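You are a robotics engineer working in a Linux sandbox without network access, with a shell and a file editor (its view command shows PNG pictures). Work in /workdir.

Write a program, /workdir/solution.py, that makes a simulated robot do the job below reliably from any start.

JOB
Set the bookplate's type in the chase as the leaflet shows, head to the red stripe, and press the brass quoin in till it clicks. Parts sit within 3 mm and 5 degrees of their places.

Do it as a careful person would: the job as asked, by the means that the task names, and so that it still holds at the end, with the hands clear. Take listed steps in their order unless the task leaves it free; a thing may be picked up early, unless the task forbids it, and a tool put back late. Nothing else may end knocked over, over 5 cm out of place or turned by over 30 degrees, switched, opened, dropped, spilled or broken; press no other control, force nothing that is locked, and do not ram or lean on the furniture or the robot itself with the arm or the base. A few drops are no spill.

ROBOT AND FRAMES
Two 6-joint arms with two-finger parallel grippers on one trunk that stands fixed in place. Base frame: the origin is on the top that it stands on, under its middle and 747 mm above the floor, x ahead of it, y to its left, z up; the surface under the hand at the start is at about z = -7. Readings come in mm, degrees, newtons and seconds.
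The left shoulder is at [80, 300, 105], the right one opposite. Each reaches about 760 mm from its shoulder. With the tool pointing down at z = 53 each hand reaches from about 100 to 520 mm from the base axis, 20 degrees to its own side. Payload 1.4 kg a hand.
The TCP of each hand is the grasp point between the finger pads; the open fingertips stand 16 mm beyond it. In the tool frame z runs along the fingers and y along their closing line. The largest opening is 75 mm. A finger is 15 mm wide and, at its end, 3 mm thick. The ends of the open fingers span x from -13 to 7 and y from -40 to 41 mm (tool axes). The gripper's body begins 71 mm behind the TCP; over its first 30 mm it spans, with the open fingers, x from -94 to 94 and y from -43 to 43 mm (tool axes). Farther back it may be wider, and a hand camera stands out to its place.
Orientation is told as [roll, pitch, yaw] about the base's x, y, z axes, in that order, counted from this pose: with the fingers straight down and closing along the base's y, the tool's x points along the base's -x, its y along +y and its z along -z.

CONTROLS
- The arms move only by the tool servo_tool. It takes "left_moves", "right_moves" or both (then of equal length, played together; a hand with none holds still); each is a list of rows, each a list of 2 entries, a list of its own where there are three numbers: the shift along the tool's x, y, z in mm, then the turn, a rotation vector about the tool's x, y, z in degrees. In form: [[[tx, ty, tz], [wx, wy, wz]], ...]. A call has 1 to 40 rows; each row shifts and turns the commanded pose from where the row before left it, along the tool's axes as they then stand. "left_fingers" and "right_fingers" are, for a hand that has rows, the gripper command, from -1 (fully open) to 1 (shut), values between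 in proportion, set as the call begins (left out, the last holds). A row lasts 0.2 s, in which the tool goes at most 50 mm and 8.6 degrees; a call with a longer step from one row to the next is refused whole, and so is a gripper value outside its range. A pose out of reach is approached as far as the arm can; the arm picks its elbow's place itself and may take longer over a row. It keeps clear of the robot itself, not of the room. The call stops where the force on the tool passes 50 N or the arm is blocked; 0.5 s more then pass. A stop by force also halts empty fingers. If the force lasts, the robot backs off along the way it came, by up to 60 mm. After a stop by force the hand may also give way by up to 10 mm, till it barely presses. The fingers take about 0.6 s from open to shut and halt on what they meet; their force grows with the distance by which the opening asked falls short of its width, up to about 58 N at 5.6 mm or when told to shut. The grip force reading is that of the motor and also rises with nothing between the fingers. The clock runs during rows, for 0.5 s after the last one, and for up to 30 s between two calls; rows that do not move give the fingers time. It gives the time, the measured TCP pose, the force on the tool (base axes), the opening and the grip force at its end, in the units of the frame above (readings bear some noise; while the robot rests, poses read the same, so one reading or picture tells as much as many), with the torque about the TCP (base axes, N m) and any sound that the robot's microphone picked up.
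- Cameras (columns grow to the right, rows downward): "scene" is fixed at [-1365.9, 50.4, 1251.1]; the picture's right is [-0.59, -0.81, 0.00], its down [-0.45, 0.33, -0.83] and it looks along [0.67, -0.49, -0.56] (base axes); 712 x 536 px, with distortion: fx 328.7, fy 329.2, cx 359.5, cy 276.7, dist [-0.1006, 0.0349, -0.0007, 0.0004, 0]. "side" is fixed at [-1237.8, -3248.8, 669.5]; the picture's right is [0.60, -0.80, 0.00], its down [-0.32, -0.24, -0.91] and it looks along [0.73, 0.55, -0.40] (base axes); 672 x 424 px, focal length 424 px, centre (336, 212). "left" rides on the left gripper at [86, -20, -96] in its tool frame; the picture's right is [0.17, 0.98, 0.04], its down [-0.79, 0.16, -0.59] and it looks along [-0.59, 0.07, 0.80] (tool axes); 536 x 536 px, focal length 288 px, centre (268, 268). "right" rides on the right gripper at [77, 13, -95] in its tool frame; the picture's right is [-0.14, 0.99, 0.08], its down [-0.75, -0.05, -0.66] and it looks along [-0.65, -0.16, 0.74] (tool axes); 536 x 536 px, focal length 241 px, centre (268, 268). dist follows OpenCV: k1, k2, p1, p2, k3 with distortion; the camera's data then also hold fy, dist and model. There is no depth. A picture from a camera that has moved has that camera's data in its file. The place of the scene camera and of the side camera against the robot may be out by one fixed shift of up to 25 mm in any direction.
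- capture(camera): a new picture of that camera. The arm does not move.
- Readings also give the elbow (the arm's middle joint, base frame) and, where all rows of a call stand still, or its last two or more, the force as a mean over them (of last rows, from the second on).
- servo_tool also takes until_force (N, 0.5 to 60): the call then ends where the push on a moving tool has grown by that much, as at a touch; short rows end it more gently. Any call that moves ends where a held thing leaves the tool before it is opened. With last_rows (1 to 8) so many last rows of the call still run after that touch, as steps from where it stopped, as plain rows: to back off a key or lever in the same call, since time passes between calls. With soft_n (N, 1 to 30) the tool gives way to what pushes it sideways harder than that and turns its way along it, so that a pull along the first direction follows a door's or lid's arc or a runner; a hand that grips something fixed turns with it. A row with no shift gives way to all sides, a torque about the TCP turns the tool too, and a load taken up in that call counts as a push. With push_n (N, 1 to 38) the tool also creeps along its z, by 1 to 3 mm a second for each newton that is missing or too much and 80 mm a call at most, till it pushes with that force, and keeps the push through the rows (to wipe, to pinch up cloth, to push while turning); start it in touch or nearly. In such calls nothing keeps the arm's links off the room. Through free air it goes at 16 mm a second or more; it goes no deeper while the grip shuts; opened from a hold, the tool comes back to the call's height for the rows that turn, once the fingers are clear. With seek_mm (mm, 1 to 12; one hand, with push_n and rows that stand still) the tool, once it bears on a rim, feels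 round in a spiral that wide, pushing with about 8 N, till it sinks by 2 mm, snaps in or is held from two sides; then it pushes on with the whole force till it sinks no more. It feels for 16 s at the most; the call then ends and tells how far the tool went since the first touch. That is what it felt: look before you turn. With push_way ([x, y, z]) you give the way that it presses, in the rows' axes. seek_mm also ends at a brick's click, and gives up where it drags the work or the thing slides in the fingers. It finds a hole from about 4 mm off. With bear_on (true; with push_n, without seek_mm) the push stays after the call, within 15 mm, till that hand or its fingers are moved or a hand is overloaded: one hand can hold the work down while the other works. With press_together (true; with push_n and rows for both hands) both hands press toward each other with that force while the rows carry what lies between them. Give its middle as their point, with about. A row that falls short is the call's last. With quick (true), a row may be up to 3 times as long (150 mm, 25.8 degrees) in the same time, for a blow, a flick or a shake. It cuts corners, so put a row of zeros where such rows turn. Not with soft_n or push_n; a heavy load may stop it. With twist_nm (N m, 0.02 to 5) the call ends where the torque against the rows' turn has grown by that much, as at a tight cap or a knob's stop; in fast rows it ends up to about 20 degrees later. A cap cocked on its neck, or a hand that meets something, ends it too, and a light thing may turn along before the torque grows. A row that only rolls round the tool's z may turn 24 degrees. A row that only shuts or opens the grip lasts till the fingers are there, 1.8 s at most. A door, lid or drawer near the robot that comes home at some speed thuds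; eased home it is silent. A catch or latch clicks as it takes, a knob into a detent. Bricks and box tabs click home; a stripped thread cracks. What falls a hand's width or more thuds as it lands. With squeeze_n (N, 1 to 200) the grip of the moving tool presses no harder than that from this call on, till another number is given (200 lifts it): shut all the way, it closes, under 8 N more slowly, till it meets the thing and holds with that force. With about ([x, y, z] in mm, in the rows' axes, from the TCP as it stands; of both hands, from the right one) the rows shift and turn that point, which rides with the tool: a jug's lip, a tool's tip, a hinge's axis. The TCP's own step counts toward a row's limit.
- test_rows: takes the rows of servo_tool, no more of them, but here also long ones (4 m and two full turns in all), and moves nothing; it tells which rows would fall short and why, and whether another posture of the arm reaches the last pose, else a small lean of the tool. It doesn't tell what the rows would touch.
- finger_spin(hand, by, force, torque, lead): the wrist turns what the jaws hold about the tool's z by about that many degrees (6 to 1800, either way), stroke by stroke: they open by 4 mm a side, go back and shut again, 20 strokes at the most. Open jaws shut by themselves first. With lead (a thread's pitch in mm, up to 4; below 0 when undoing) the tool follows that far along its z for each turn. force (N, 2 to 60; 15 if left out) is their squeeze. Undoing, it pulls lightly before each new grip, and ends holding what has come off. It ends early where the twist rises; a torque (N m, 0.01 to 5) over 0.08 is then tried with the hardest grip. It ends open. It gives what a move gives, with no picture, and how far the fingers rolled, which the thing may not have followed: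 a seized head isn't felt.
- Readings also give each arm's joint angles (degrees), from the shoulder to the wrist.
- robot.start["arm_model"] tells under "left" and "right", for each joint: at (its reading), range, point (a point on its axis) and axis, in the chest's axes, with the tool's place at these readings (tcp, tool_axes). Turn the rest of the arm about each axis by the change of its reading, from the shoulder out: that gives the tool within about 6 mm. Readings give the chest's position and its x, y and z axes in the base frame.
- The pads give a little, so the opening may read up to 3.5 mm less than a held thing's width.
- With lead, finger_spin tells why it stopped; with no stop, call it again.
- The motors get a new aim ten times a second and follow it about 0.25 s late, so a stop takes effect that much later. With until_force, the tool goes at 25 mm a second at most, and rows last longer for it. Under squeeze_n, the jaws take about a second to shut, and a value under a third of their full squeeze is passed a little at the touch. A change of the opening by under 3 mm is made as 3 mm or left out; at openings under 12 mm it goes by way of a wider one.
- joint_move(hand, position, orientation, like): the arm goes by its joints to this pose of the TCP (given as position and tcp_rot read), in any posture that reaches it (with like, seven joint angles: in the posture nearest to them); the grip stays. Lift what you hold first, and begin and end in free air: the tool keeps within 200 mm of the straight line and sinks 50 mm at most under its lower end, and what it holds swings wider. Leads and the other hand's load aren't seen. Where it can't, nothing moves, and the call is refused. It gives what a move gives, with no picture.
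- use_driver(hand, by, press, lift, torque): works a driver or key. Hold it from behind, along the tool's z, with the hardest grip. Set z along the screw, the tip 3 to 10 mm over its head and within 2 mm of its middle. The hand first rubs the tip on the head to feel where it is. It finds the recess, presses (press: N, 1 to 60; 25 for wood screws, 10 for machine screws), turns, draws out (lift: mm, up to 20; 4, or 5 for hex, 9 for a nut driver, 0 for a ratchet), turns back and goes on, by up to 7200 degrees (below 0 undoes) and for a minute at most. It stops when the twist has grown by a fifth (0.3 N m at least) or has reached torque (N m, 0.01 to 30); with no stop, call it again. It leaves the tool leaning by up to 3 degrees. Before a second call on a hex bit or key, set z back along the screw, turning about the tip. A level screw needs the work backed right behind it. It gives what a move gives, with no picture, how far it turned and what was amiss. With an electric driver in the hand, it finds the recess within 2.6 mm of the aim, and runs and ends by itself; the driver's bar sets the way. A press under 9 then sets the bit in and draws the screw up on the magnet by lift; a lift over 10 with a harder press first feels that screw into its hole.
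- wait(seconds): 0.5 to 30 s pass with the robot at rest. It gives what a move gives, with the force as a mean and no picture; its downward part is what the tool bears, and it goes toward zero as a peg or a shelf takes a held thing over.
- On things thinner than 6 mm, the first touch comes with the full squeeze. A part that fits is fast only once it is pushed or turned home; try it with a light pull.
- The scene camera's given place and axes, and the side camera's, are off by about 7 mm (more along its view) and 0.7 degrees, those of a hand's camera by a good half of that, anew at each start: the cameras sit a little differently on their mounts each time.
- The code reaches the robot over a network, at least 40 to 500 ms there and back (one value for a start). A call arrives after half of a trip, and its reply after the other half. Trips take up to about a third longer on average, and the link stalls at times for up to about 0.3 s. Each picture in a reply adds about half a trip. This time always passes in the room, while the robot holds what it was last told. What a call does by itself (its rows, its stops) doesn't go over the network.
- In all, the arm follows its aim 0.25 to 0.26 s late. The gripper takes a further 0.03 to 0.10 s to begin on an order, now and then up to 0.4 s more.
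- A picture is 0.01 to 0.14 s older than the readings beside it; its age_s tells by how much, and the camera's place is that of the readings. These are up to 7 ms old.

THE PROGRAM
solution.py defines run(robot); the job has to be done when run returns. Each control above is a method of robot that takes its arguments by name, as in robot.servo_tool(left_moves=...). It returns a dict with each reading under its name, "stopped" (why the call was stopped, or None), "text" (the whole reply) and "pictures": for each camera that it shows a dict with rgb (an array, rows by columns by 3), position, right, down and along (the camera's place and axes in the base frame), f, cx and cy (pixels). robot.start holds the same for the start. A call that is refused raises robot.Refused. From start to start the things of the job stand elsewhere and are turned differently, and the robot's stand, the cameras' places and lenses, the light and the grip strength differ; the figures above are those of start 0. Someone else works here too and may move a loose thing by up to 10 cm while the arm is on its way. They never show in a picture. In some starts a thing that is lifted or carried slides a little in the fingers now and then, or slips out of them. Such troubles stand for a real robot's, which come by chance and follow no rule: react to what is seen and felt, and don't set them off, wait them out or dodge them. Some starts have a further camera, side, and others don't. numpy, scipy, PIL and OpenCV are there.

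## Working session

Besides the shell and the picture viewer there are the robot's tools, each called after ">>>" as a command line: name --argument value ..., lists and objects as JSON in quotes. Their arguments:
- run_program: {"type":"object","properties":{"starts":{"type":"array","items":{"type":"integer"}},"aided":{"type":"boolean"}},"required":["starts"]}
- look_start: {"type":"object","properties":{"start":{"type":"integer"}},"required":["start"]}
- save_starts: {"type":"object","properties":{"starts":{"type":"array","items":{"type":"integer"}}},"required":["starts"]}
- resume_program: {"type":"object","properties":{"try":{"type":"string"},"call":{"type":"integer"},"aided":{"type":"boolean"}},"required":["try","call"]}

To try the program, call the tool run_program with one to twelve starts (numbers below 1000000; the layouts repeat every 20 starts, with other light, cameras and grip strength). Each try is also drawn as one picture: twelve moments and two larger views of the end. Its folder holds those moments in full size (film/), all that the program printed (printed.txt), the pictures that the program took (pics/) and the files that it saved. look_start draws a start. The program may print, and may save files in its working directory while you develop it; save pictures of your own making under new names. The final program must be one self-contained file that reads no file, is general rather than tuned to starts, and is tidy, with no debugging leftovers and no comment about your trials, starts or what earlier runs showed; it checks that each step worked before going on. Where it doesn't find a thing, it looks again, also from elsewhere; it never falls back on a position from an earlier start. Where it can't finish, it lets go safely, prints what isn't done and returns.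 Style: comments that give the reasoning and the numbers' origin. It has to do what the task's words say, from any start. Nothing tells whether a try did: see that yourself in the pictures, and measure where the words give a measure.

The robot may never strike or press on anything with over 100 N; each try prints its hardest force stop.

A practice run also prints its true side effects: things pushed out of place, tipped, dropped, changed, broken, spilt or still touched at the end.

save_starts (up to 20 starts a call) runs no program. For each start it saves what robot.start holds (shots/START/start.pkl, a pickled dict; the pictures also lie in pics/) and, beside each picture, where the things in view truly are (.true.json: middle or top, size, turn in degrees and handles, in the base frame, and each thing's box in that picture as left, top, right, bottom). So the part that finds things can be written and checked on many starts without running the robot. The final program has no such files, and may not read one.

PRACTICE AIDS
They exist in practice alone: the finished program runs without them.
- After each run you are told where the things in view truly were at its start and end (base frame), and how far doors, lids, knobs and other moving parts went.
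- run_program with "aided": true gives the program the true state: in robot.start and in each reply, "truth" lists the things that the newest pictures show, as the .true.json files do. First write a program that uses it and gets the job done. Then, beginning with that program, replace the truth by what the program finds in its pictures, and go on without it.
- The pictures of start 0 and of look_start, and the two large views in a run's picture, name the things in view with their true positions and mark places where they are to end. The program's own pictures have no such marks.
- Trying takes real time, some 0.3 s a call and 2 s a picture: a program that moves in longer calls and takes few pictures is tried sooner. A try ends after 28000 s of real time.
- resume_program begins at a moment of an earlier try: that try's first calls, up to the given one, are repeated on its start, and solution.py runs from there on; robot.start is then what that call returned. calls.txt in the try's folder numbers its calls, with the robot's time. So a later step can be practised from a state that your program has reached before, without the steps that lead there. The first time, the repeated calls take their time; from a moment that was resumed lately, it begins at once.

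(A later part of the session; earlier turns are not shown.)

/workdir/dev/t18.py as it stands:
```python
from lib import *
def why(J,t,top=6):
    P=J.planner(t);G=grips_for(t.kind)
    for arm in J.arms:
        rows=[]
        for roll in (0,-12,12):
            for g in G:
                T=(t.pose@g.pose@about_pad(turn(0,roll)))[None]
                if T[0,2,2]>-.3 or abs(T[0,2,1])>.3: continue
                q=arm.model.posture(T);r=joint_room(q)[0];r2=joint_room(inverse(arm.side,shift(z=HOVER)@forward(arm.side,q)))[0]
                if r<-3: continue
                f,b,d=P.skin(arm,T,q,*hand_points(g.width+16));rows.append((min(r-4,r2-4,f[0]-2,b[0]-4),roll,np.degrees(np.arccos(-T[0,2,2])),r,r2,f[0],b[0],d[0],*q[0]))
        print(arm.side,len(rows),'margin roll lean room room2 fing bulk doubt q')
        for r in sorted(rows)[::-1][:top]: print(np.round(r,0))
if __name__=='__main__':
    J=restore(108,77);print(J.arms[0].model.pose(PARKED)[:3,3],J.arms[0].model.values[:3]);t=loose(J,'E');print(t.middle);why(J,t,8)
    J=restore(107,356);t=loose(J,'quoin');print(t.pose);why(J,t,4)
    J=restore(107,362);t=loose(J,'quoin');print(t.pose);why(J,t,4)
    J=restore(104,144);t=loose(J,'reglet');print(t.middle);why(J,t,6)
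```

```bash
cd /workdir; cat dev/src/50_arm* dev/src/75_stock*
```

```text
# ======================================================================================
# Moving an arm and looking through its camera
# ======================================================================================

GRID_SUPPORT = 150  # pixels of line, each way, that make a view's place certain
SWING_PLAY = 0.165  # degrees by which the arm trails its first motor, either way; no weight takes up that play
PARKED = np.array([20.0, -25, 112, 85, 0, 0])  # the left arm drawn in and aside, its hand high over its own foot


class Arm:
    """One arm. `aim` and `read` are poses as the robot reckons them; `pose` is the true one."""

    def __init__(self, robot, side):
        self.robot, self.side = robot, side
        self.model = ArmModel(side)
        self.fix = np.eye(4)  # what the last picture showed beyond the model
        self.heard, self.swing = "", 0.0
        self.take(robot.start)
        self.aim = self.read
        self.first_view = self.as_view(robot.start["pictures"][side])
        self.mount = inv(self.read) @ self.first_view.told_pose
        self.tint, self.grid = np.zeros(2), np.eye(4)

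    def take(self, reply):
        roll, pitch, yaw = reply[self.side + "_tcp_rot"]
        self.read = flat(*reply[self.side + "_position"], yaw) @ turn(1, pitch) @ turn(0, roll) @ TOOL_DOWN
        self.joints = inverse(self.side, self.read)  # finer than the joint readings' tenth of a degree
        self.joints[0] = self.trail(self.joints[0])
        self.opening = reply[self.side + "_opening"]

    def mirrored(self, postures):
        """Postures given for the left arm, as this arm takes them."""
        return postures * SIDE[self.side] ** np.array([1, 0, 0, 0, 1, 1])

    def trail(self, motor):
        self.swing = np.clip(self.swing, motor - SWING_PLAY, motor + SWING_PLAY)
        return self.swing

    @property
    def pose(self):
        return self.model.pose(self.joints) @ self.fix

    @property
    def lag(self):
        """From the hand to its aim, in the world's axes. The arm is soft, so this is what it
        presses with: about 2 N a mm. It is much steadier than the force reading."""
        return self.aim[:3, 3] - self.read[:3, 3]

    def follow(self, aims, opening=None, slack=8.0, **options):
        """Run through the aims, a row each. The hand may end `slack` mm from the last one."""
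        if opening is not None:
            options[self.side + "_fingers"] = float(np.clip(1 - 2 * opening / FULL_OPENING, -1, 1))
        for first in range(0, len(aims), 40):
            steps = [to_vector(inv(a) @ b) for a, b in itertools.pairwise([self.aim, *aims[first:first + 40]])]
            options[self.side + "_moves"] = np.reshape(steps, (-1, 2, 3)).tolist()
            try:
                reply = self.robot.servo_tool(**options)
            except self.robot.Refused as refusal:
                raise Trouble(f"a move was refused: {refusal}")
            for aim in aims[first:first + 40][:-2]:
                self.trail(inverse(self.side, aim)[0])
            self.take(reply)
            self.heard += reply["text"].lower()
            self.aim = aims[first:first + 40][-1]
            mm, degrees = apart(self.aim, self.read)
            if reply["stopped"] or mm > slack or degrees > slack / 3:
                say('short', mm, degrees, inverse(self.side, self.aim), self.joints, [l for l in reply['text'].splitlines() if not l.startswith(('left', 'right', 'chest', 'time'))])  #D
                self.aim = self.read  # after a move that fell short the robot goes on from where it is
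                raise Trouble(f"the {self.side} arm fell short: {reply['stopped']}")

    def fingers(self, opening, slack=8.0):
        self.follow([self.aim] * 4, opening, slack)

    def travel(self, postures, opening=None):
        """Go through postures, straight in the joints."""
        fine = np.concatenate([np.linspace(a, b, 2 + int(norm(b - a)))
                               for a, b in itertools.pairwise([inverse(self.side, self.aim), *postures])])
        aims = [self.aim]
        for pose in forward(self.side, fine):
            if max(np.divide(apart(aims[-1], pose), (26, 6))) > 1:  # with a fine step more, within a row's limit
                aims.append(pose)
        self.fix = np.eye(4)
        self.follow(aims[1:] + [pose, pose], opening)
        # The robot never tells its own aim. In free air the hand scatters round it, so this closes in on it.
        self.aim = self.aim @ from_vector(0.3 * to_vector(inv(self.aim) @ self.read))

    def reading_for(self, pose):
        joints = self.model.posture(pose @ inv(self.fix))
        if joint_room(joints) < 0:
            raise Trouble(f"a pose is out of the {self.side} arm's reach")
        joints[0] += np.clip(5 * (joints[0] - self.swing), -SWING_PLAY, SWING_PLAY)
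        return forward(self.side, joints)

    def move(self, pose, step=12.0, slack=8.0, exact=False):
        """Go straight to a true pose, `step` mm a row. The joints stick; to be `exact`, the aim is
        then moved on by most of what is missing, till the hand is within 0.7 mm."""
        goal = self.reading_for(pose)
        self.follow(between(self.aim, goal, step, step / 2.5) + [goal], slack=slack)
        for _ in range(4 if exact else 0):
            missing = goal[:3, 3] - self.read[:3, 3]
            if norm(missing) < 0.9:
                break
            self.follow([shift(*0.4 * missing) @ self.aim], slack=slack)

    def lift(self, height):
        """Straight up as far as the joints allow, whatever state the arm is in."""
        joints = np.clip(inverse(self.side, shift(z=height) @ self.read), *JOINT_RANGE.T)
        self.follow(between(self.aim, forward(self.side, joints), 6, 3), slack=40)
        self.aim = self.read

    def as_view(self, picture):
        view = View(picture)
        view.joints, view.opening = self.joints, self.opening
        return view

    def snap(self):
        return self.as_view(self.robot.capture(camera=self.side)["pictures"][self.side])

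    def prepare(self, view):
        view.pose, view.tint = self.model.pose(view.joints) @ self.mount, self.tint
        view.open_sight = sight_past_hand(view, self.mount, view.opening)

    def locate(self, view):
        """Place a view on the grid, if it shows enough of it and that fits the readings."""
        self.prepare(view)
        expected = inv(self.grid) @ view.pose
        pose, support = refine_on_grid(view, expected, trust=(3, 0.7))
        if support < 4 * GRID_SUPPORT and (start := search_grid(view, expected)) is not None:
            pose, support = max((pose, support), refine_on_grid(view, start, trust=(10, 2)), key=lambda r: r[1])
        mm, degrees = apart(pose, expected)
        if support > GRID_SUPPORT and mm < 22 and degrees < 4:
            view.pose, view.on_grid = self.grid @ pose, True

    def look(self):
        """A new picture, which also tells where the hand truly is."""
        view = self.snap()
        self.locate(view)
        if view.on_grid:
            hand = view.pose @ inv(self.mount)
            if norm(np.array(self.model.joints) - self.joints).min() > 6:
                self.model.learn([self.joints], [hand])
            self.fix = inv(self.model.pose(self.joints)) @ hand
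        view.pose = self.pose @ self.mount
        return view


def sharpness(view, points):
    """A weight for how well a view resolves level points: about 1 from 300 mm straight above."""
    return (view.eye[2] * 300**2 / norm(points - view.eye) ** 3) ** 2


def from_above(views, points, values):
    """Mean of the views' `values` at the points, weighted by how well each view shows them."""
    total = weights = 0.0
    for view in views:
        weight = view.shows(points) * sharpness(view, points)
        total, weights = total + weight * sample(values(view), view.project(points)), weights + weight
    return total / (weights + 1e-4)


def warmth(view):
    """How much more orange than the mat each pixel is, 0 to 1: wood and brass stand out."""
    return np.clip((hue(view.rgb) - np.float32(view.tint)).sum(2), 0, 1)


def calibrate(arms, surveys):
    """From each arm's survey views: its camera's seat and tint, the grid's pose, the arm's model."""
    grids, groups = [], []
    for arm, views in zip(arms, surveys):
        arm.mount = find_mount(views, arm.mount)
        arm.tint = np.median(np.concatenate([view.piece_hues[view.pieces[:, 0, 1] < view.centre[1]] for view in views
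                                             if view.pose[1, 2] * SIDE[arm.side] < 0.3]), axis=0)
        for view in views:
            arm.prepare(view)
        grid, agreeing = count_cells(arm.model, views, arm.mount)
        grids.append(grid)
        groups.append(agreeing)
    # The arms can disagree by half a cell, so what both see between them decides on the cell.
    x, y = np.mgrid[50:550:4, -300:300:4]
    spots = carry(inv(grids[0]), np.dstack([x, y, 0 * x + 12]))
    first = from_above(groups[0], spots, warmth)
    nearest = np.round((carry(inv(grids[0]), [300, 0, 0]) - carry(inv(grids[1]), [300, 0, 0]))[:2] / GRID_PITCH)

    def likeness(offset):
        pair = first, from_above(groups[1], spots - np.r_[offset, 0], warmth)
        return np.multiply(*(image - cv2.GaussianBlur(image, (0, 0), 6) for image in pair)).sum()

    offset = max(((nearest + cells) * GRID_PITCH for cells in itertools.product((-1, 0, 1), repeat=2)), key=likeness)
    grid = shift(z=GRID_HEIGHT) @ grids[0] @ from_vector(to_vector(inv(grids[0]) @ grids[1] @ shift(*-offset)) / 2)
    for arm, views, agreeing, own in zip(arms, surveys, groups, (grid, grid @ shift(*offset))):
        arm.grid = grid
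        arm.model.learn([view.joints for view in agreeing],
                        [own @ view.pose @ inv(arm.mount) for view in agreeing], rounds=40)
        for view in views:
            arm.locate(view)


# ======================================================================================
# Keeping track of what is where
# ======================================================================================

def nearest_way(pose, other):
    """The pose or its half turn, whichever is nearer to the other."""
    return min(pose, pose @ turn(2, 180), key=lambda way: apart(way, other)[1])


class Slot:
    """A place in the forme (its middle on the floor, in the chase's axes) and the part that is set there."""

    def __init__(self, kind, line, place, closes_line):
        self.kind, self.line, self.place, self.closes_line = kind, line, np.array(place), closes_line
        self.thing, self.pushes = None, 0


class Stock:
    """The chase and the parts as last seen: loose, held, or set in their slots."""

    def __init__(self, views, leaflet):
        self.chase, self.leaflet = find_chase(views), leaflet
        self.kinds = make_kinds(self.chase.scale)
        # The spare letters vary in size by themselves.
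        self.letters = [self.kinds[name] for name in BLOCKS]
        self.letters += [make_block(name, size * self.chase.scale) for name in "FP" for size in (0.9, 1.1)]
        self.slots, self.loose, self.held = [], [], None
        self.lumps = []  # where something wooden lies that could not be read
        self.spares = []  # those of them that were there at first, when no part was missing
        y = self.chase.head
        for line, names in enumerate(FORME):
            sizes = np.array([self.kinds[name].size for name in names])
            xs = np.cumsum(sizes[:, 0]) - sizes[:, 0] / 2 - sizes[:, 0].sum() / 2
            self.slots += [Slot(self.kinds[name], line, [x, y - sizes[0, 1] / 2, self.chase.floor], x == xs[-1])
                           for name, x in zip(names, xs)]
            y -= sizes[0, 1]
        self.add_new(views, BENCH)
        self.spares = [] if self.missing else list(self.lumps)

    @property
    def filled(self):
        return [slot for slot in self.slots if slot.thing]

    @property
    def lying(self):
        return self.loose + [slot.thing for slot in self.filled]

    @property
    def missing(self):
        """The kinds of which fewer are known than the forme needs."""
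        known = collections.Counter(thing.kind for thing in self.lying + [self.held] if thing)
        return list(collections.Counter(slot.kind for slot in self.slots) - known)

    def screens(self, but=None):
        """What may hide something else from a camera."""
        return [(thing.shape, thing.pose) for thing in self.lying + [self.chase, self.held] if thing not in (but, None)]

    def is_new(self, point, margin=4.0):
        """True if nothing known takes up this point."""
        local, boxes = carry(inv(self.chase.pose), point), self.chase.shape.boxes
        in_chase = ((local > boxes[:, 0]) & (local < boxes[:, 1])).all(1).any()
        return not (in_chase or self.leaflet.hides(point)) and all(thing.distance_to(point) > margin for thing in self.lying)

    def offset(self, slot, pose=None):
        """Shift and turn of a pose (or of the slot's part) from the slot's place, in the chase's axes."""
        local = shift(*-slot.place) @ inv(self.chase.pose) @ (slot.thing.pose if pose is None else pose)
        return to_vector(nearest_way(local, np.eye(4)) if slot.kind.either_way else local)

    def extent(self, slots):
        """The corners of the set parts' common bounds, in the chase's axes."""
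        points = carry(inv(self.chase.pose), np.concatenate([slot.thing.corners for slot in slots]))
        return points.min(0), points.max(0)

    # ---------------------------------------------------------------- close to where it was

    def see_loose(self, view, thing):
        kind, others = thing.kind, self.screens(but=thing)
        upright = bool(kind.ink) and thing.pose[2, 2] > 0.999
        if upright:
            found = read_block(view, self.letters, thing.middle, 15, thing.pose[2, 3], others)
        else:
            found = best_way([view], kind, refit_lying([view], kind.body, thing.pose, 10, 8, others).pose, others)
        say('see', kind.name, view.on_grid, to_vector(inv(thing.pose) @ found.pose).round(1), found.score)  #D
        if found.score < 0.48 or found.kind is not kind:
            self.loose.remove(thing)
            raise Trouble(f"the {kind.name} is not where it was")
        thing.pose = nearest_way(found.pose, thing.pose) if upright or kind.either_way else found.pose
        self.lumps = [spot for spot in self.lumps if self.is_new(spot, 12)]

    def see_head(self, views, thing):
        """Tell a letter's head from its foot; False while that is in doubt. Those of the S differ by only
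        0.4 mm at the serifs, less than a pixel, so all near views have a say. One gives about 0.04, +- 0.02."""
        if thing.kind.either_way or thing.pose[2, 2] < 0.999:
            return True
        others = self.screens(but=thing)
        for view, half in itertools.product(views, (0, 1)):
            fit = refit_lying([view], thing.shape, thing.pose @ turn(2, 180 * half), 3, 0, others)
            thing.lead += (-1) ** half * (fit.score + face_match(view, thing.kind, fit.pose, others))
        if thing.kind.name in "SX": say('  lead', thing.kind.name, round(thing.lead, 3) * 100)  #D
        if thing.lead < 0:
            thing.pose, thing.lead = thing.pose @ turn(2, 180), -thing.lead
        return thing.lead > 0.03

    def strangers(self, view, spot, radius):
        """Note wooden things near a spot that were not known. True if there are any."""
        spots = [other for other in patches([view], around(spot, radius + 40), warmth, self.screens())
                 if norm((other - spot)[:2]) < radius and self.is_new(other, 12)
                 and all(norm(other - lump) > 25 for lump in self.lumps)]
        if spots: say('strangers', spots)  #D
        self.lumps += spots
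        return bool(spots)

    def move_chase(self, pose):
        for slot in self.filled:
            slot.thing.pose = pose @ inv(self.chase.pose) @ slot.thing.pose
        self.chase.pose = pose

    def see_chase(self, view):
        chase, others = self.chase, self.screens(but=self.chase)
        guess = flat(*chase.pose[:2, 3], 0, yaw_of(chase.pose))
        guess = search_edges([view], chase.shape, guess, np.array([10, 10, 0, 0, 0, 4]), others)
        fit = fit_edges([view], chase.shape, guess, [3, 3, 1, 0.4, 0.4, 2, 0], others=others)
        if apart(chase.pose, fit.pose)[0] > 1.2 or fit.score < 0.5 or not view.on_grid: say('  chase', view.on_grid, to_vector(inv(chase.pose) @ fit.pose).round(1), fit.score)  #D
        if fit.score < 0.35:
            raise Trouble("the chase is not where it was")
        self.move_chase(fit.pose)

    def see_set(self, views, slots):
        """Fit the chase and these slots' parts anew, view by view, since the views' own places differ by a
        millimetre or so. Gives the slots whose parts some view misses and none bears out."""
        best = {}
        for view in views:
            self.see_chase(view)
            for slot in slots[::-1]:
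                thing = slot.thing
                fit = refit_lying([view], thing.shape, thing.pose, [3, 9, 0], 4, self.screens(but=thing))
                # In poor light a letter's edges fade, yet it can still be read.
                score = max(fit.score, face_match(view, thing.kind, fit.pose) - 0.2 if thing.kind.ink else 0)
                if fit.count > (0.15 if score > 0.3 else 0.25) * len(thing.shape.pieces) and score > best.get(slot, -1):
                    best[slot] = score
                    if score > 0.3:
                        thing.pose = fit.pose
        say('  forme', ' '.join('%s %.1f %.1f %.0f (%.1f)' % (s.kind.name, *self.offset(s)[[0, 1, 5]], best.get(s, 0)) for s in slots if s.thing))  #D
        return [slot for slot, score in best.items() if score <= 0.3]

    # ---------------------------------------------------------------- anywhere in an area

    def is_gone(self, views, thing, shape):
        fit = fit_lying(views, shape, thing.pose, self.screens(but=thing), reach=3)
        return fit.count > 0.3 * len(shape.pieces) and fit.score < 0.35

    def update(self, views, spot, radius):
        """Bring everything round a spot up to date."""
        chase, area = self.chase, np.clip(around(spot, radius), *BENCH)
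        if chase.covers(spot, radius) and self.is_gone(views, chase, chase.shape):
            self.move_chase(find_chase(views, around(chase.pose[:, 3], 260), [chase.scale]).pose)
        gone = [thing for thing in self.loose if norm(thing.middle - spot) < radius
                and self.is_gone(best_views(views, thing.corners, 3), thing, thing.kind.body)]
        say('gone', [thing.kind.name for thing in gone])  #D
        self.loose = [thing for thing in self.loose if thing not in gone]
        at_chase = best_views(views, carry(chase.pose, chase.shape.pieces[:, 0]), 3) if chase.covers(spot, 100) else []
        for slot in self.see_set(at_chase[::-1], self.filled):
            slot.thing = None
        self.add_new(views, area, at_chase)
        for slot, thing in itertools.product(self.slots, self.loose):
            # So near its place, a part will be squared up by those that are set after it.
            if not slot.thing and thing.kind is slot.kind and (abs(self.offset(slot, thing.pose)) < [5, 16, 3, 5, 5, 10]).all():
                self.loose.remove(thing)
                slot.thing = thing

    def add_new(self, views, area, at_chase=()):
        """Read the upright blocks that are not known yet, then look for whatever is still missing:
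        on the mat, and in the views `at_chase` also in, on and against the chase."""
        spots = patches(views, area, warmth, self.screens())
        self.read(views, spots)
        if any(kind.ink for kind in self.missing):
            self.read(views, patches(views, area, contrast, self.screens()))
        for kind in sorted(self.missing, key=lambda kind: bool(kind.ink)):
            areas = [around(spot, 50) for spot in spots if self.is_new(spot, 12)] if kind.ink else [area]
            self.seek(views, kind, areas, at_chase)
        self.lumps = [spot for spot in self.lumps if (np.clip(spot[:2], *area) != spot[:2]).any()]
        self.lumps += [spot for spot in spots if self.is_new(spot, 12)]
        say('stock', self.chase.scale, ' '.join('%s:%.2f%s' % (b.kind.name, b.score, '' if b.pose[2, 2] > .99 else b.pose[2, :3].round(1)) for b in self.loose if b.score < .8 or b.pose[2, 2] < .99), 'missing', [k.name for k in self.missing], 'lumps', len(self.lumps))  #D

    def read(self, views, spots):
        reads = [read_block(view, self.letters, spot, 20) for spot in spots if self.is_new(spot)
                 for view in best_views(views, spot + corners(*centred(36, 36, 8)), 2)]
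        for block in sorted(reads, key=lambda block: -block.score):
            if block.score > 0.72 and self.is_new(block.middle, 6) and not self.chase.covers(block.middle):
                self.loose.append(block)

    def seek(self, views, kind, areas, at_chase):
        """Look for a part that lies any way up."""
        chase, known = self.chase, (self.screens(), self.is_new)
        found = [thing for area in areas for thing in find_level(views, kind, area, 0.0, *known)
                 if not kind.ink or all(norm(thing.middle - spot) > 18 for spot in self.spares)]
        for floor in (chase.floor, chase.rim, chase.type_top) if at_chase else ():
            found += find_level(at_chase, kind, around(chase.pose[:, 3], 170), floor, *known)
            for thing in find_leaning(at_chase, kind, around(chase.pose[:, 3], 199), floor, *known):
                found.append(Thing(kind, thing.pose, thing.score - 0.1))  # so free a fit scores that much more by chance
        for view, slot in itertools.product(at_chase, self.slots):
            if kind.ink and slot.kind is kind and not slot.thing:  # among its neighbours only its letter stands out
                block = read_block(view, [kind], carry(chase.pose, slot.place), 8, chase.floor, self.screens())
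                found += [Thing(kind, block.pose, block.score - 0.1)] if self.is_new(block.middle) else []
        for thing in found:
            # Wood and brass are mostly warmer than what is round them; the bar is as grey as the mat.
            inner, outer = (hue_at(views, thing.middle + share * (thing.corners - thing.middle)) for share in (0.3, [2, 2, 0]))
            thing.score += np.clip(0.3 * (inner - outer).sum() - 0.04, -0.05, 0.05) * (-1 if kind.name == "bar" else 1)
        self.loose += sorted((thing for thing in found if thing.score > 0.5), key=lambda thing: thing.score)[-1:]
```

```bash
cd /workdir; cat dev/src/10_geometry* dev/src/40_hand*; cat dev/o.sh; cat dev/t27.py; cat dev/t20.py; cat dev/t32.py
```

```text
import collections
import contextlib
import copy
import functools
import itertools

import cv2
import numpy as np
from scipy import fft, ndimage
from scipy.optimize import least_squares
from scipy.spatial.transform import Rotation


class Trouble(Exception):
    """A step did not work. Whoever catches this looks again (at the spot, or else under the hand) and tries anew."""

    def __init__(self, message, spot=None):
        super().__init__(message)
        self.spot = spot


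class NoWay(Trouble):
    """A step could not be planned, so nothing has moved."""


# ======================================================================================
# Poses: 4 x 4 matrices, mm and degrees. "World" is the base frame with z = 0 on the mat.
# ======================================================================================

def turn(axis, degrees):
    """Turn about x (0), y (1) or z (2); an array of angles gives an array of poses."""
    angle = np.radians(degrees)
    pose = np.zeros(np.shape(angle) + (4, 4))
    i, j = (axis + 1) % 3, (axis + 2) % 3
    pose[..., 3, 3] = pose[..., axis, axis] = 1
    pose[..., i, i] = pose[..., j, j] = np.cos(angle)
    pose[..., j, i] = np.sin(angle)
    pose[..., i, j] = -pose[..., j, i]
    return pose


def shift(x=0.0, y=0.0, z=0.0):
    pose = np.eye(4)
    pose[:3, 3] = x, y, z
    return pose


def flat(x, y, z, yaw):
    return shift(x, y, z) @ turn(2, yaw)


def raised(pose, height):
    return shift(z=height) @ pose


def from_vector(vector):
    """Pose from a shift (3 numbers) and a rotation vector (3 numbers)."""
    pose = shift(*vector[:3])
    pose[:3, :3] = cv2.Rodrigues(np.radians(np.asarray(vector[3:6], float)))[0]
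    return pose


def to_vector(pose):
    return np.r_[pose[:3, 3], Rotation.from_matrix(pose[:3, :3]).as_rotvec(degrees=True)]


inv = np.linalg.inv


def norm(vectors):
    return np.linalg.norm(vectors, axis=-1)


def carry(pose, points):
    """Points given in the pose's own axes, expressed in its parent's."""
    return np.asarray(points, float) @ pose[:3, :3].T + pose[:3, 3]


def yaw_of(pose):
    return np.degrees(np.arctan2(pose[1, 0], pose[0, 0]))


def wrap(value, period=360.0):
    return (value + period / 2) % period - period / 2


def apart(a, b):
    """Distance and angle between two poses."""
    step = to_vector(inv(a) @ b)
    return norm(step[:3]), norm(step[3:])


def between(a, b, mm, degrees):
    """Poses along the straight way from a to b (without a), in steps no longer than given."""
    step = to_vector(inv(a) @ b)
    count = int(max(1, np.ceil(norm(step[:3]) / mm), np.ceil(norm(step[3:]) / degrees)))
    return [a @ from_vector(step * (i + 1) / count) for i in range(count)]


# ======================================================================================
# Kinematics. The lengths are those of robot.start["arm_model"] with the upper arm
# upright, the forearm level and the tool down. Both arms use the same signs here.
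# ======================================================================================

SIDE = {"left": 1, "right": -1}
TOOL_DOWN = np.diag([-1.0, 1.0, -1.0, 1.0])
SHOULDER_OUT, UPPER_ARM, FOREARM, WRIST_LINK = 20.0, 264.0, (245.0, 0.0, 60.0), 74.0
WRIST_TO_TCP = (-44.0, 0.0, -166.3)
# The ranges of arm_model, less a degree; the first joint never needs to face backward.
JOINT_RANGE = np.array([[-135, 135], [-87, 117], [15, 174], [-87, 87], [-87, 87], [-117, 117]], float)


def foot_of(side):
    return np.array([60.0, 300.0 * SIDE[side], 105.0])


def link_poses(side, joints):
    """Frames at shoulder, elbow, both wrist joints and TCP, for one or many postures."""
    q = np.moveaxis(np.asarray(joints, float), -1, 0)
    shoulder = shift(*foot_of(side)) @ turn(2, q[0]) @ shift(SHOULDER_OUT) @ turn(1, q[1])
    elbow = shoulder @ shift(z=UPPER_ARM) @ turn(1, q[2] - 90)
    pitch = elbow @ shift(*FOREARM) @ turn(1, q[3] - 90)
    wrist = pitch @ shift(z=-WRIST_LINK) @ turn(0, q[4])
    return shoulder, elbow, pitch, wrist, wrist @ turn(2, q[5]) @ shift(*WRIST_TO_TCP) @ TOOL_DOWN


def forward(side, joints):
    return link_poses(side, joints)[-1]


def inverse(side, pose):
    """The elbow-up posture for one or many TCP poses. Where the arm is too short it comes
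    out stretched straight, which is beyond the elbow's range."""
    hand = pose @ TOOL_DOWN
    wrist = (hand @ inv(shift(*WRIST_TO_TCP)))[..., :3, 3] - foot_of(side)
    swing = np.arctan2(wrist[..., 1], wrist[..., 0])
    rest = turn(2, -np.degrees(swing)) @ hand
    lean = np.arctan2(rest[..., 0, 2], rest[..., 2, 2])
    tilt = np.arcsin(np.clip(-rest[..., 1, 2], -1, 1))
    spin = np.arctan2(rest[..., 1, 0], rest[..., 1, 1])
    out = norm(wrist[..., :2]) - SHOULDER_OUT + WRIST_LINK * np.sin(lean)
    up = wrist[..., 2] + WRIST_LINK * np.cos(lean)
    fore = norm(FOREARM)
    span = np.clip(np.hypot(out, up), 20, UPPER_ARM + fore - 0.01)
    shoulder = np.arctan2(out, up) - np.arccos((UPPER_ARM**2 + span**2 - fore**2) / (2 * UPPER_ARM * span))
    elbow = np.arccos((span**2 - UPPER_ARM**2 - fore**2) / (2 * UPPER_ARM * fore)) + np.arctan2(FOREARM[2], FOREARM[0])
    return np.degrees(np.stack([swing, shoulder, elbow, lean - shoulder - elbow + np.pi, tilt, spin], -1))


def joint_room(joints):
    """Degrees left to the nearest joint limit; below zero out of reach."""
    return np.minimum(joints - JOINT_RANGE[:, 0], JOINT_RANGE[:, 1] - joints).min(-1)


def gravity_torque(side, joints):
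    """Weight's torque (N m) on joints 2 to 5. The masses are rough: the calibration
    fits a factor to each torque."""
    frames = link_poses(side, joints)
    at = [frame[..., :3, 3] for frame in frames[:4]]
    hand = at[3] - 70 * frames[3][..., :3, 2]
    lumps = [(1.3, (at[0] + at[1]) / 2), (1.0, (at[1] + at[2]) / 2), (0.9, at[3]), (0.8, hand)]
    torques = []
    for joint in range(4):
        axis = frames[joint][..., :3, 1 if joint < 3 else 0]
        lever = sum(mass * (centre - at[joint]) for mass, centre in lumps[joint:])
        torques.append((lever[..., 0] * axis[..., 1] - lever[..., 1] * axis[..., 0]) * 0.00981)
    return np.stack(torques, -1)


# ======================================================================================
# The hand as its own camera sees it
# ======================================================================================

# A finger's outline, traced in pictures of the hand and scaled by touching the mat: tool x,
# distance outward from half the opening, tool z. It runs from the far edge round the tip
# and up the back.
TIP = 16.0
FINGER = np.array([[-42.9, 1.5, -29.2], [-6.4, -0.1, 13.4], [5.5, 0.2, TIP], [6.4, 2.8, TIP],
                   [6.9, 7.7, -12.6], [6.8, 24.5, -52.2], [6.8, 25.5, -62.2]])
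FULL_OPENING = 75.0


def on_finger(points, which, opening):
    return (np.asarray(points, float) + [0, opening / 2, 0]) * [1, which, 1]


def find_mount(views, told_mount):
    """Where the camera truly sits on the hand. Its given place is some mm out, so it is
    shifted till the fingers' outline lies on the edges that stay put through all the views."""
    still_edges = np.median([edge_field(view.rgb, 0.8, 0.08) for view in views], axis=0)
    outline = Shape()
    for which in (-1, 1):
        for a, b in itertools.pairwise(on_finger(FINGER, which, FULL_OPENING)):
            outline.line(a, b, step=1.5)
    camera = copy.copy(views[0])
    camera.pose = told_mount
    for span, blur in ((10.0, 1.5), (1.2, 0.6)):
        points = outline.pieces[:, 0]
        along = camera.project(points + outline.pieces[:, 1]) - camera.project(points)
        twice = 2 * np.arctan2(along[:, 0], -along[:, 1])
        steps = np.linspace(-span, span, 31)
        shifts = np.array(list(itertools.product(steps, steps, 1.8 * steps))) @ told_mount[:3, :3].T
        found = sample(cv2.GaussianBlur(still_edges, (0, 0), blur), camera.project(points - shifts[:, None]))
        agreement = (found * np.c_[np.cos(twice), np.sin(twice)]).sum((1, 2))
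        camera.pose = shift(*shifts[agreement.argmax()]) @ camera.pose
    return camera.pose


def sight_past_hand(view, mount, opening):
    """Mask of the pixels that neither the fingers nor the gripper's body cover."""
    lower = np.r_[FINGER[1:5], [[-28, 0, -12], [-28, 7, -12], [7, 0, -12]]]
    upper = np.r_[FINGER[4:], lower[-3:], [FINGER[0], [7, 2, -62], [-74, 2, -62], [-74, 25, -62]]]
    solids = [on_finger(part, which, opening) for part in (lower, upper) for which in (-1, 1)]
    half = max(52, opening / 2 + 26)
    solids.append(list(itertools.product((8, -94), (-half, half), (-63, -103))))
    solids.append(list(itertools.product((-10, -80), (-35, 35), (-100, -150))))
    mask = np.ones(view.rgb.shape[:2], np.uint8)
    for solid in solids:
        pixels = view.project(carry(view.pose @ inv(mount), solid))
        cv2.fillConvexPoly(mask, cv2.convexHull(np.round(pixels).astype(np.int32)), 0)
    return cv2.erode(mask, np.ones((5, 5), np.uint8))


# ======================================================================================
# What the arms' readings truly mean
# ======================================================================================

class ArmModel:
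    """Turns joint readings into the hand's true pose. It is fitted to all the places at
    which the hand's camera has located itself on the mat."""

    # How far each unknown may be from zero: the foot's place, the zeros of the six joints, the
    # give of joints 2 to 5 (degrees per N m), the play of joints 4 and 5, the fingers' seat.
    SPREAD = np.array([10.0] * 3 + [3] * 6 + [0.3, 0.3, 1, 1] + [0.4] * 2 + [1.5] * 3 + [0.25] * 2)
    # What the fitted model leaves unexplained, in mm and degrees; mostly play in the wrist.
    SCATTER = np.array([1.0, 1.0, 0.6, 0.3, 0.3, 0.2])

    def __init__(self, side):
        self.side = side
        self.values = np.zeros(len(self.SPREAD))
        self.joints, self.poses = [], []

    def pose(self, joints, values=None):
        values = self.values if values is None else values
        torque = gravity_torque(self.side, joints)
        true = np.add(joints, values[3:9])
        true[..., 1:5] += values[9:13] * torque
        true[..., 3:5] += values[13:15] * np.tanh(torque[..., 2:] / 0.2)
        return shift(*values[:3]) @ forward(self.side, true) @ from_vector(np.r_[values[15:], 0])

    def posture(self, pose):
        """Joint readings at which the hand truly has this pose (or these poses)."""
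        aim = pose
        for _ in range(4):
            aim = aim @ inv(self.pose(inverse(self.side, aim))) @ pose
        return inverse(self.side, aim)

    def misses(self, values, joints, poses):
        """Shifts and turns, in the world's axes, from the model's poses to measured ones."""
        own = self.pose(joints, values)
        turns = Rotation.from_matrix(poses[:, :3, :3] @ own[:, :3, :3].transpose(0, 2, 1))
        return np.c_[poses[:, :3, 3] - own[:, :3, 3], turns.as_rotvec(degrees=True)]

    def cost(self, values, misses):
        """Residuals for least squares; the arcsinh keeps a stray view from weighing much."""
        return np.r_[np.arcsinh(misses / self.SCATTER).ravel(), values / self.SPREAD]

    def learn(self, joints, poses, rounds=3):
        self.joints += joints
        self.poses += poses
        joints, poses = np.array(self.joints), np.array(self.poses)
        self.values = least_squares(lambda values: self.cost(values, self.misses(values, joints, poses)),
                                    self.values, x_scale=self.SPREAD, max_nfev=rounds).x


def count_cells(model, views, mount):
    """Each view tells its place on the grid only within a cell. This finds the whole cells that
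    make one arm's views agree with its readings. It gives the grid's pose as this arm has
    it and the views that agree, and leaves their poses in the grid's axes."""
    located = []
    for view in views:
        start = search_grid(view, view.pose)
        if start is not None:
            pose, support = refine_on_grid(view, start, trust=(10, 2))
            if support > GRID_SUPPORT:
                located.append((view, pose, yaw_of(view.pose @ inv(pose))))
    if len(located) < 3:
        raise Trouble("the mat's grid cannot be made out")
    views, cameras, yaws = zip(*located)
    joints, hands = np.array([view.joints for view in views]), np.array(cameras) @ inv(mount)

    def in_cells(unknown):
        grid = turn(2, unknown[2]) @ shift(*unknown[:2])
        misses = model.misses(unknown[3:], joints, grid @ hands)
        return misses[:, :2] @ grid[:2, :2] / GRID_PITCH, misses[:, 2:]

    def cost(unknown, sideways):
        cells, rest = in_cells(unknown)
        # The grid's pose stands in for the foot's x, y and turn, so those are held at zero.
        return np.r_[model.cost(unknown[3:], np.c_[sideways * wrap(cells, 1) * GRID_PITCH, rest]),
                     unknown[[3, 4, 6]] * 10, unknown[:2] / 1e3]

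    # Heights and angles first: they are not ambiguous, and they take out most of the error.
    unknown = least_squares(cost, np.r_[0, 0, np.median(yaws), model.values], args=(0,)).x
    unknown[:2] -= np.angle(np.exp(2j * np.pi * in_cells(unknown)[0]).sum(0)) / (2 * np.pi) * GRID_PITCH
    unknown = least_squares(cost, unknown, args=(1,)).x
    agreeing = []
    for view, camera, cells, rest in zip(views, cameras, *in_cells(unknown)):
        if norm(np.r_[wrap(cells, 1) * GRID_PITCH, rest[0]]) < 6 and norm(rest[1:]) < 2:
            view.pose = shift(*-np.round(cells) * GRID_PITCH) @ camera
            agreeing.append(view)
    return turn(2, unknown[2]) @ shift(*unknown[:2]), agreeing


#!/bin/bash
# o.sh start [pattern]
d=$(ls -d /workdir/runs/*_start$1 | tail -1)
grep -E "${2:-.}" $d/out.txt | sed 's/  */ /g; s/\[ /[/g; s/ \]/]/g; s/-0\. /0 /g; s/\([0-9]\)\. /\1 /g' | cut -c1-220
from t18 import *
import glob
for d in sorted(glob.glob('/workdir/runs/019*')+glob.glob('/workdir/runs/02[02]*')+glob.glob('/workdir/runs/017*')):
    run,s=d.split('/')[-1].split('_start')
    J=restore(s,80,run);P=J.planner();row=[]
    for slot in J.stock.slots:
        G=[g for g in grips_for(slot.kind) if g.for_setting]
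        goals=[J.near_place(slot,0,0,0),J.near_place(slot,3,-5,0,*DIPS.get(slot.kind.name,()))]
        p=P.grip_prices(goals,G,in_chase=True).max(0);row.append('%s %.1f/%d'%(slot.kind.name,p.min(),np.isfinite(p).sum()))
    print(run,s,' '.join(row))
from lib import *
import lib
J=restore(108,34);K=J.stock;K.loose=[];K.lumps=[];K.chase.pose=flat(330,-150,0,0);P=J.planner();J.room.doubt*=0
class Done(Exception): pass
def stop(*a,**k): raise Done
P.ways_on=stop
out=[];lib.say=lambda *a:out.append(a)
rng=np.random.default_rng(0);print(J.room.leaflet.frame[:2,3])
for name in sys.argv[1:]:
    k=K.kinds[name];rest=k.rests()[name=='quoin'];print(name)
    for x in range(680,-30,-35):
        row=''
        for y in range(560,-10,-28):
            t=Thing(k,flat(x,y,0,rng.uniform(0,360))@rest,1);H=P.heights[J.arms[0]]
            if H[cells_of(carry(t.pose,k.body.pieces[:,0]),H,2.)].any(): row+=' ';continue
            try: s=P.next_step(t,[K.chase.pose],True);row+='s'
            except Done:
                row+='.' if not out or out[-1][3]<np.inf else 'X'
            out=[];lib.say=lambda *a:out.append(a)
        print('%4d'%x,row)
from lib import *
Q=[('left',[52.91,-7.81,143.33,65.26,32.61,-57.28],50),('left',[-31.13,-18.94,136.59,76.76,0.57,46.26],40),('left',[-30.97,-18.39,135.44,77.79,0.77,46.56],40),
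('right',[32.1,-37.05,147.64,66.36,-4.97,-70.24],25),('right',[51.66,-37.21,148.39,68.96,9.5,90.22],25),('left',[75.4,-22.87,146.03,60.99,39.93,95.63],50),
('right',[32.85,-36.54,148.59,64.92,-5.52,-71.17],25),('right',[92.54,-21.4,143.33,74.08,-15.63,46.15],25),('right',[63.16,3.68,126.48,55.01,6.,-33.06],20),('left',[-30.4,-18.46,135.38,77.91,0.65,46.46],40)]
for side,q,o in Q:
    q=np.array(q);F=link_poses(side,q);loc=np.concatenate(hand_points(o));H=carry(F[-1],loc);sh,el=F[0][:3,3],F[1][:3,3]
    al=np.clip((H-sh)@(el-sh)/264**2,0,1);d=norm(H-sh-al[:,None]*(el-sh));i=d.argmin()
    B=carry(inv(shift(*foot_of(side)*[1,1,0])@turn(2,q[0])),H);r=norm(B[:,:2]);j=r.argmin()
    print(side,q.round(),'tcp',F[-1][:3,3].round(),'low',H[:,2].min().round(),'| arm',d[i].round(),loc[i],(al[i]*264).round(),'| col',r[j].round(),loc[j].round(),B[j].round(),'wrist',carry(inv(shift(*foot_of(side)*[1,1,0])@turn(2,q[0])),F[3][:3,3]).round())
import glob
def feats(side,q,o):
    F=link_poses(side,q);f,b=hand_points(o);loc=np.r_[f,b];H=carry(F[-1],loc);sh,el=F[0][:3,3],F[1][:3,3]
    P=H-foot_of(side)*[1,1,0];d=norm(P-np.clip(P,*FOOT_PLATE));i=d.argmin()
    return d[i],norm(H-sh).min(),P[i].round(),loc[i].round()
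print()
for side,q,o in Q: print(feats(side,np.array(q),o))
R=[]
for d in sorted(glob.glob('/workdir/runs/02[024]*')+glob.glob('/workdir/runs/019*')):
    run,s=d.split('/')[-1].split('_start')
    for e in looks(s,run): R.append((*feats(e['side'],e['joints'],e['opening']),s,e['n'],e['joints'].round()))
for k in (0,1):
    print()
    for r in sorted(R,key=lambda r:r[k])[:12]: print(np.round(r[:2]),*r[2:])
```

```bash
cd /workdir; grep -n -E "forme|push|Trouble" runs/024_start120/out.txt | cut -c1-260; cat dev/lib.py
```

```text
9: 55   131   forme star -0.6 -7.7 0 (0.9)
17: 75   166   forme star -0.7 -7.6 0 (0.8) X -0.2 -7.8 0 (0.7)
24: 98   212   forme star -0.8 -7.7 -0 (0.8) X -0.7 -7.9 0 (0.7) E -0.6 -8.0 0 (0.7)
31:118   250   forme star -0.9 -7.9 0 (0.7) X -0.8 -8.0 0 (0.8) E -0.7 -7.6 0 (0.7) star -0.6 -7.4 -0 (0.8)
40:148   300   forme star -0.5 -0.4 -0 (0.7) X -0.2 -0.3 0 (0.7) E -0.2 -0.3 0 (0.7) star 0.1 -0.4 0 (0.8) reglet -0.6 -7.6 0 (0.9)
41:148   300 push reglet right 5 0.07
42:155   311   pushed [0.3 2.2 0.3] [ 0.62  0.51 -0.19]
43:159   317   forme star -0.2 -0.0 -0 (0.8) X 0.1 -0.3 0 (0.7) E 0.0 -0.3 0 (0.6) star 0.4 -0.1 0 (0.7) reglet -0.3 -0.2 -0 (0.8)
51:179   351   forme S -0.5 -7.3 1 (0.9)
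58:202   394   forme S -0.6 -5.9 0 (0.8) I -0.3 -7.9 -0 (0.6)
65:222   431   forme S -0.7 -5.7 0 (0.8) I -0.7 -7.7 1 (0.6) R 0.5 -8.0 -2 (0.7)
76:262   509   forme S -0.6 -5.9 0 (0.7) I -0.5 -7.9 0 (0.6) R -0.5 -8.5 -0 (0.7) B 0.3 -8.1 1 (0.8)
84:283   551   forme S -0.6 -5.4 -1 (0.7) I -0.6 -7.4 -1 (0.6) R -0.6 -7.8 1 (0.7) B -0.4 -7.0 1 (0.7) I 0.1 -7.4 2 (0.8)
95:321   630   forme S -0.9 -5.6 0 (0.8) I -0.8 -7.6 0 (0.7) R -0.8 -8.0 -0 (0.8) B -0.8 -7.1 0 (0.7) I -0.7 -7.6 -1 (0.6) L -0.6 -9.3 -0 (0.8)
101:334   661 Trouble the right arm fell short: stopped in row 6 (right hand): the held thing left the tool; the commanded pose is now the measured one ['advance', 'bring_on', 'take', 'move', 'follow']
105:341   684   forme star -0.1 -0.1 0 (0.7) X 0.3 0.1 1 (0.7) E 0.1 0.2 0 (0.7) star 0.2 0.5 0 (0.8) reglet 0.7 -8.6 -0 (0.7) S -0.7 -5.4 0 (0.7) I -0.7 -7.4 -1 (0.5) R -0.1 -7.5 1 (0.7) B -0.2 -6.5 -0 (0.7) I -0.6 -7.7 -0 (0.6) L -0.4 -9.4 -1 (0.7)
116:377   762   forme S -0.7 -0.6 1 (0.5) I -0.7 -0.6 -0 (0.5) R -0.5 -0.7 -0 (0.6) B -0.6 -0.8 -0 (0.6) I -0.3 -0.6 1 (0.5) L -0.2 -0.7 0 (0.7) bar -0.7 -5.4 0 (0.9)
117:377   762 push bar right 5 0.06
118:384   773   pushed [0.2 2.1 1.3] [ 0.06  0.54 -1.61]
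119:388   779   forme S -0.8 -0.6 1 (0.6) I -0.7 -0.7 0 (0.6) R -0.5 -0.6 0 (0.6) B -0.6 -0.4 0 (0.6) I -0.1 -0.4 0 (0.5) L -0.1 -0.4 -0 (0.7) bar -0.3 -0.5 0 (0.8)
140:461   920   forme bar -0.5 -0.6 0 (0.8) quoin -0.1 -1.6 0 (0.6)
141:465   930   forme star -0.2 -0.2 -0 (0.8) X -0.0 -0.2 0 (0.7) E 0.1 -0.3 -0 (0.6) star 0.1 -0.1 -0 (0.7) reglet 0.7 -8.6 -0 (0.0) S -0.6 -0.4 0 (0.7) I -0.5 -0.5 -0 (0.6) R -0.5 -0.5 -0 (0.7) B -0.5 -0.5 -0 (0.7) I 0.0 -0.4 0 (0.6) L -0.0 -0.5 -0 (0.7) bar
import glob as _g, pickle, json, time, sys
for _f in sorted(_g.glob('/workdir/dev/src/*.py')): exec(compile(open(_f).read(),_f,'exec'))
def say(*a): pass
def keep(*a): pass
np.set_printoptions(precision=2,suppress=True,linewidth=170)
def read_pose(r,h):
    a=r[h+'_tcp_rot'];return shift(*r[h+'_position'])@turn(2,a[2])@turn(1,a[1])@turn(0,a[0])@TOOL_DOWN
def draw(view,items,z=2,box=None):
    im=cv2.resize(view.rgb[...,::-1],None,fx=z,fy=z,interpolation=cv2.INTER_CUBIC)
    for k,(sh,pose) in enumerate(items):
        P=visible_pieces(view,sh,pose,[it for j,it in enumerate(items) if j!=k])
        for a,b in zip(view.project(carry(pose,P[:,0]-.5*P[:,1])),view.project(carry(pose,P[:,0]+.5*P[:,1]))):
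            cv2.line(im,tuple(np.int32(((a+.5)*z-.5)*16)),tuple(np.int32(((b+.5)*z-.5)*16)),(0,255,0),1,cv2.LINE_AA,4)
    if box is not None:
        c,r=box;c=np.clip(np.int32(c),r,536-r);im=im[(c[1]-r)*z:(c[1]+r)*z,(c[0]-r)*z:(c[0]+r)*z]
    return im[::-1,::-1].copy()
def sheet(ims,cols,name='m',labels=None):
    ims=[i.copy() for i in ims]
    if labels:
        for i,l in zip(ims,labels): cv2.putText(i,str(l),(3,14),0,.45,(0,0,0),3);cv2.putText(i,str(l),(3,14),0,.45,(0,255,255),1)
    H=max(i.shape[0] for i in ims);W=max(i.shape[1] for i in ims)
    ims=[cv2.copyMakeBorder(i,0,H-i.shape[0],0,W-i.shape[1],0) for i in ims]
    while len(ims)%cols: ims.append(ims[0]*0)
    cv2.imwrite('/workdir/pics/'+name+'.png',np.vstack([np.hstack(ims[i:i+cols]) for i in range(0,len(ims),cols)]))
def truth(s,run='010'):
    T={}
    for e in pickle.load(open(f'/workdir/runs/{run}_start{s}/log.pkl','rb')):
        t=e['truth'];t=t['things'] if isinstance(t,dict) else t
        for x in t or []:
            if x['centre'][2]>-50 and not any(k[0]==x['name'] and norm(np.array(k[1])-x['centre'])<5 for k in T): T[x['name'],tuple(x['centre'])]=x
    return list(T.values())
def mosaic(V,z=20,res=1.5,box=(-50,700,-560,660)):
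    X,Y=np.meshgrid(np.arange(box[1],box[0],-res),np.arange(box[3],box[2],-res),indexing='ij');P=np.dstack([X,Y,0*X+z]);best=np.zeros(X.shape);out=np.zeros(X.shape+(3,),np.uint8)
    for v in V:
        w=v.shows(P)*v.eye[2]/norm(P-v.eye)**3;m=w>best;out[m]=sample(v.rgb,v.project(P))[m];best[m]=w[m]
    return out[...,::-1].copy(),lambda p:(int((box[3]-p[1])/res),int((box[1]-p[0])/res))
def draw_truth(im,f,T):
    for t in T:
        if 'size' in t:
            c=carry(flat(*t['centre'],t['yaw']),np.array([[1,1,0],[1,-1,0],[-1,-1,0],[-1,1,0]])*t['size']/2);cv2.polylines(im,[np.array([f(p) for p in c])],True,(0,255,0),1)
class Fake: pass
def survey(s,run='010'):
    L=pickle.load(open(f'/workdir/runs/{run}_start{s}/log.pkl','rb'));R=Fake();R.start=dict(L[0]['r']);R.start['pictures']={e['h']:e['pic'] for e in (L[0],L[2])}
    arms=[Arm(R,h) for h in SIDE];S=[]
    for a in arms:
        V=[]
        for e in L:
            if e['h']==a.side and e['r'][a.side+'_opening']>70: a.take(e['r']);V.append(a.as_view(e['pic']))
        S.append(V)
    calibrate(arms,S);return arms,S
STARTS=(101,102,103,104,106,110,112,115,116,117)
def bundle(make,P0,inst,spread,its=6,psd=3.):
    "inst: list of dict(views,pose,scale); fits shared params"
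    K=list(P0);p=dict(P0);k=len(K);spread=np.maximum(spread,1e-4)
    for it in range(its):
        sh=make(p);H=np.zeros((k,k));G=np.zeros(k);dP=[]
        for n in K:
            q=dict(p);q[n]+=1e-5;dP.append(make(q).pieces[:,0]-sh.pieces[:,0])
        for c in inst:
            f=fit_edges(c['views'],sh.scaled(c['scale']),c['pose'],spread,reach=5 if it<2 else 3);c['pose']=f.pose;c['scale']*=f.size;c['fit']=f
            T=c['pose']@np.diag([c['scale']]*3+[1]);M=np.diag(np.r_[np.zeros(k),1/spread**2]);b=np.zeros(k+7)
            if 's0' in c: M[-1,-1]+=1/.0015**2;b[-1]-=(c['scale']/c['s0']-1)/.0015**2
            for v in c['views']:
                P=visible_pieces(v,sh,T)
                if not len(P): continue
                idx=[np.argmin(norm((sh.pieces-x).reshape(-1,15))) for x in P]
                m,nr,off,cl=edge_candidates(v,P,T,4);w=cl*np.exp(-.5*(off/(1.8 if it<2 else .7))**2);w/=w.sum(1,keepdims=True)+.25
                r=(w*off).sum(1)/(w.sum(1)+1e-9);w=w.sum(1)/.5**2
                J=np.array([((v.project(carry(T,P[:,0]+d[idx]))-m)*nr).sum(1)*1e5 for d in dP]+[((v.project(carry(T@from_vector(u*1e-5),P[:,0]*(1+u[6]*1e-5)))-m)*nr).sum(1)*1e5 for u in np.eye(7)]).T
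                M+=(J.T*w)@J;b+=J.T@(w*r)
            X=M[:k,k:]@inv(M[k:,k:]);H+=M[:k,:k]-X@M[k:,:k];G+=b[:k]-X@b[k:]
        pr=np.full(k,1/psd**2);d=np.linalg.solve(H+np.diag(pr),G-pr*np.array([p[n]-P0[n] for n in K]))
        for n,x in zip(K,d):p[n]+=x
    print({n:round(float(x),2) for n,x in p.items()},np.array([c['fit'].score for c in inst]));return p
def wide(views,sh,pose,r=15,a=3):
    P=[(v,visible_pieces(v,sh,pose)) for v in views];D=np.array(list(itertools.product(np.arange(-r,r+1.),np.arange(-r,r+1.),[0])));best=(-9e9,)
    F=[edge_field(v.rgb,1.,.04) for v in views]
    for y in np.arange(-a,a+1.):
        T=shift(*pose[:3,3])@turn(2,y)@shift(*-pose[:3,3])@pose;sc=0
        for (v,p),f in zip(P,F):
            if not len(p): continue
            m=carry(T,p[:,0]);t=v.project(carry(T,p[:,0]+p[:,1]))-v.project(m);an=2*np.arctan2(t[:,0],-t[:,1]);sc=sc+(sample(f,v.project(m+D[:,None]))*np.c_[np.cos(an),np.sin(an)]).sum((1,2))
        if np.max(sc)>best[0]: best=(np.max(sc),shift(*D[np.argmax(sc)])@T)
    return best[1]
def looks(s,run=None):
    f=open(sorted(_g.glob(f'/workdir/runs/{run or "*"}_start{s}/looks.pkl'))[-1],'rb');L=[]
    while 1:
        try:L.append(pickle.load(f))
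        except Exception: return L
def as_view(e,lines=False):
    v=View.__new__(View);v.rgb=cv2.imdecode(e['png'],1);v.focal=e['f'];v.centre=e['c'];v.size=np.array([536,536]);v.pose=e['pose'];v.tint=e['tint'];v.on_grid=e['on_grid'];v.opening=e['opening']
    v.open_sight=sight_past_hand(v,e['mount'],e['opening'])
    if lines: v.pieces,v.piece_hues=line_pieces(v.rgb)
    return v
@functools.cache
def shapes(scale): return {'chase':Chase(scale=scale).shape,**{n:k.shape for n,k in make_kinds(scale).items()}}
def items_of(e): return [(shapes(e['scale'])[n],p) for n,p in e['items']+([e['held']] if e['held'] else [])]
def restore(s,call=None,run=None,carve=True):
    "a Job with arms, room, stock as at a call of a debug run"
    L=[e for e in looks(s,run) if call is None or e['n']<=call];J=Job.__new__(Job);J.arms=[];J.shunned=[]
    for side in SIDE:
        e=[x for x in L if x['side']==side][-1];a=Arm.__new__(Arm);a.side=side;a.model=ArmModel(side);a.model.values=e['values'];a.mount=e['mount'];a.grid=e['grid'];a.joints=e['joints'];a.fix=np.eye(4);a.aim=a.read=forward(side,a.joints);a.opening=e['opening'];J.arms.append(a)
    e=L[-1];J.arm=J.arms[e['side']=='right'];J.room=None
    if carve:
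        J.room=Room([as_view(x,True) for x in L[:18] if x['on_grid']],e['grid'])
        for x in L[18:]:
            if x['on_grid'] and not any(max(np.divide(apart(x['pose'],p),(60,20)))<1 for p in J.room.cameras): J.room.take_in(as_view(x,True))
    fc,an=globals()['find_chase'],Stock.add_new
    globals()['find_chase']=lambda v:Chase(e['items'][0][1],e['scale']);Stock.add_new=lambda *a:None
    K=J.stock=Stock([],J.room and J.room.leaflet);globals()['find_chase']=fc;Stock.add_new=an;K.lumps=e['lumps']
    for n,p in e['items'][1:]:
        t=Thing(K.kinds[n],p,.9);sl=[x for x in K.slots if not x.thing and x.kind is t.kind and (abs(K.offset(x,p))<[8,14,4,9,9,15]).all()]
        if sl: sl[0].thing=t
        else: K.loose.append(t)
    J.L=L;return J
def loose(J,name): return [t for t in J.stock.loose if t.kind.name==name][0]

def true0(s):
    T={}
    for f in _g.glob(f'/workdir/shots/{s}/pics/*.true.json'):
        t=json.load(open(f));t=t['things'] if isinstance(t,dict) else t
        for x in t: T[x['name'],tuple(x['centre'])]=x
    return list(T.values())
```

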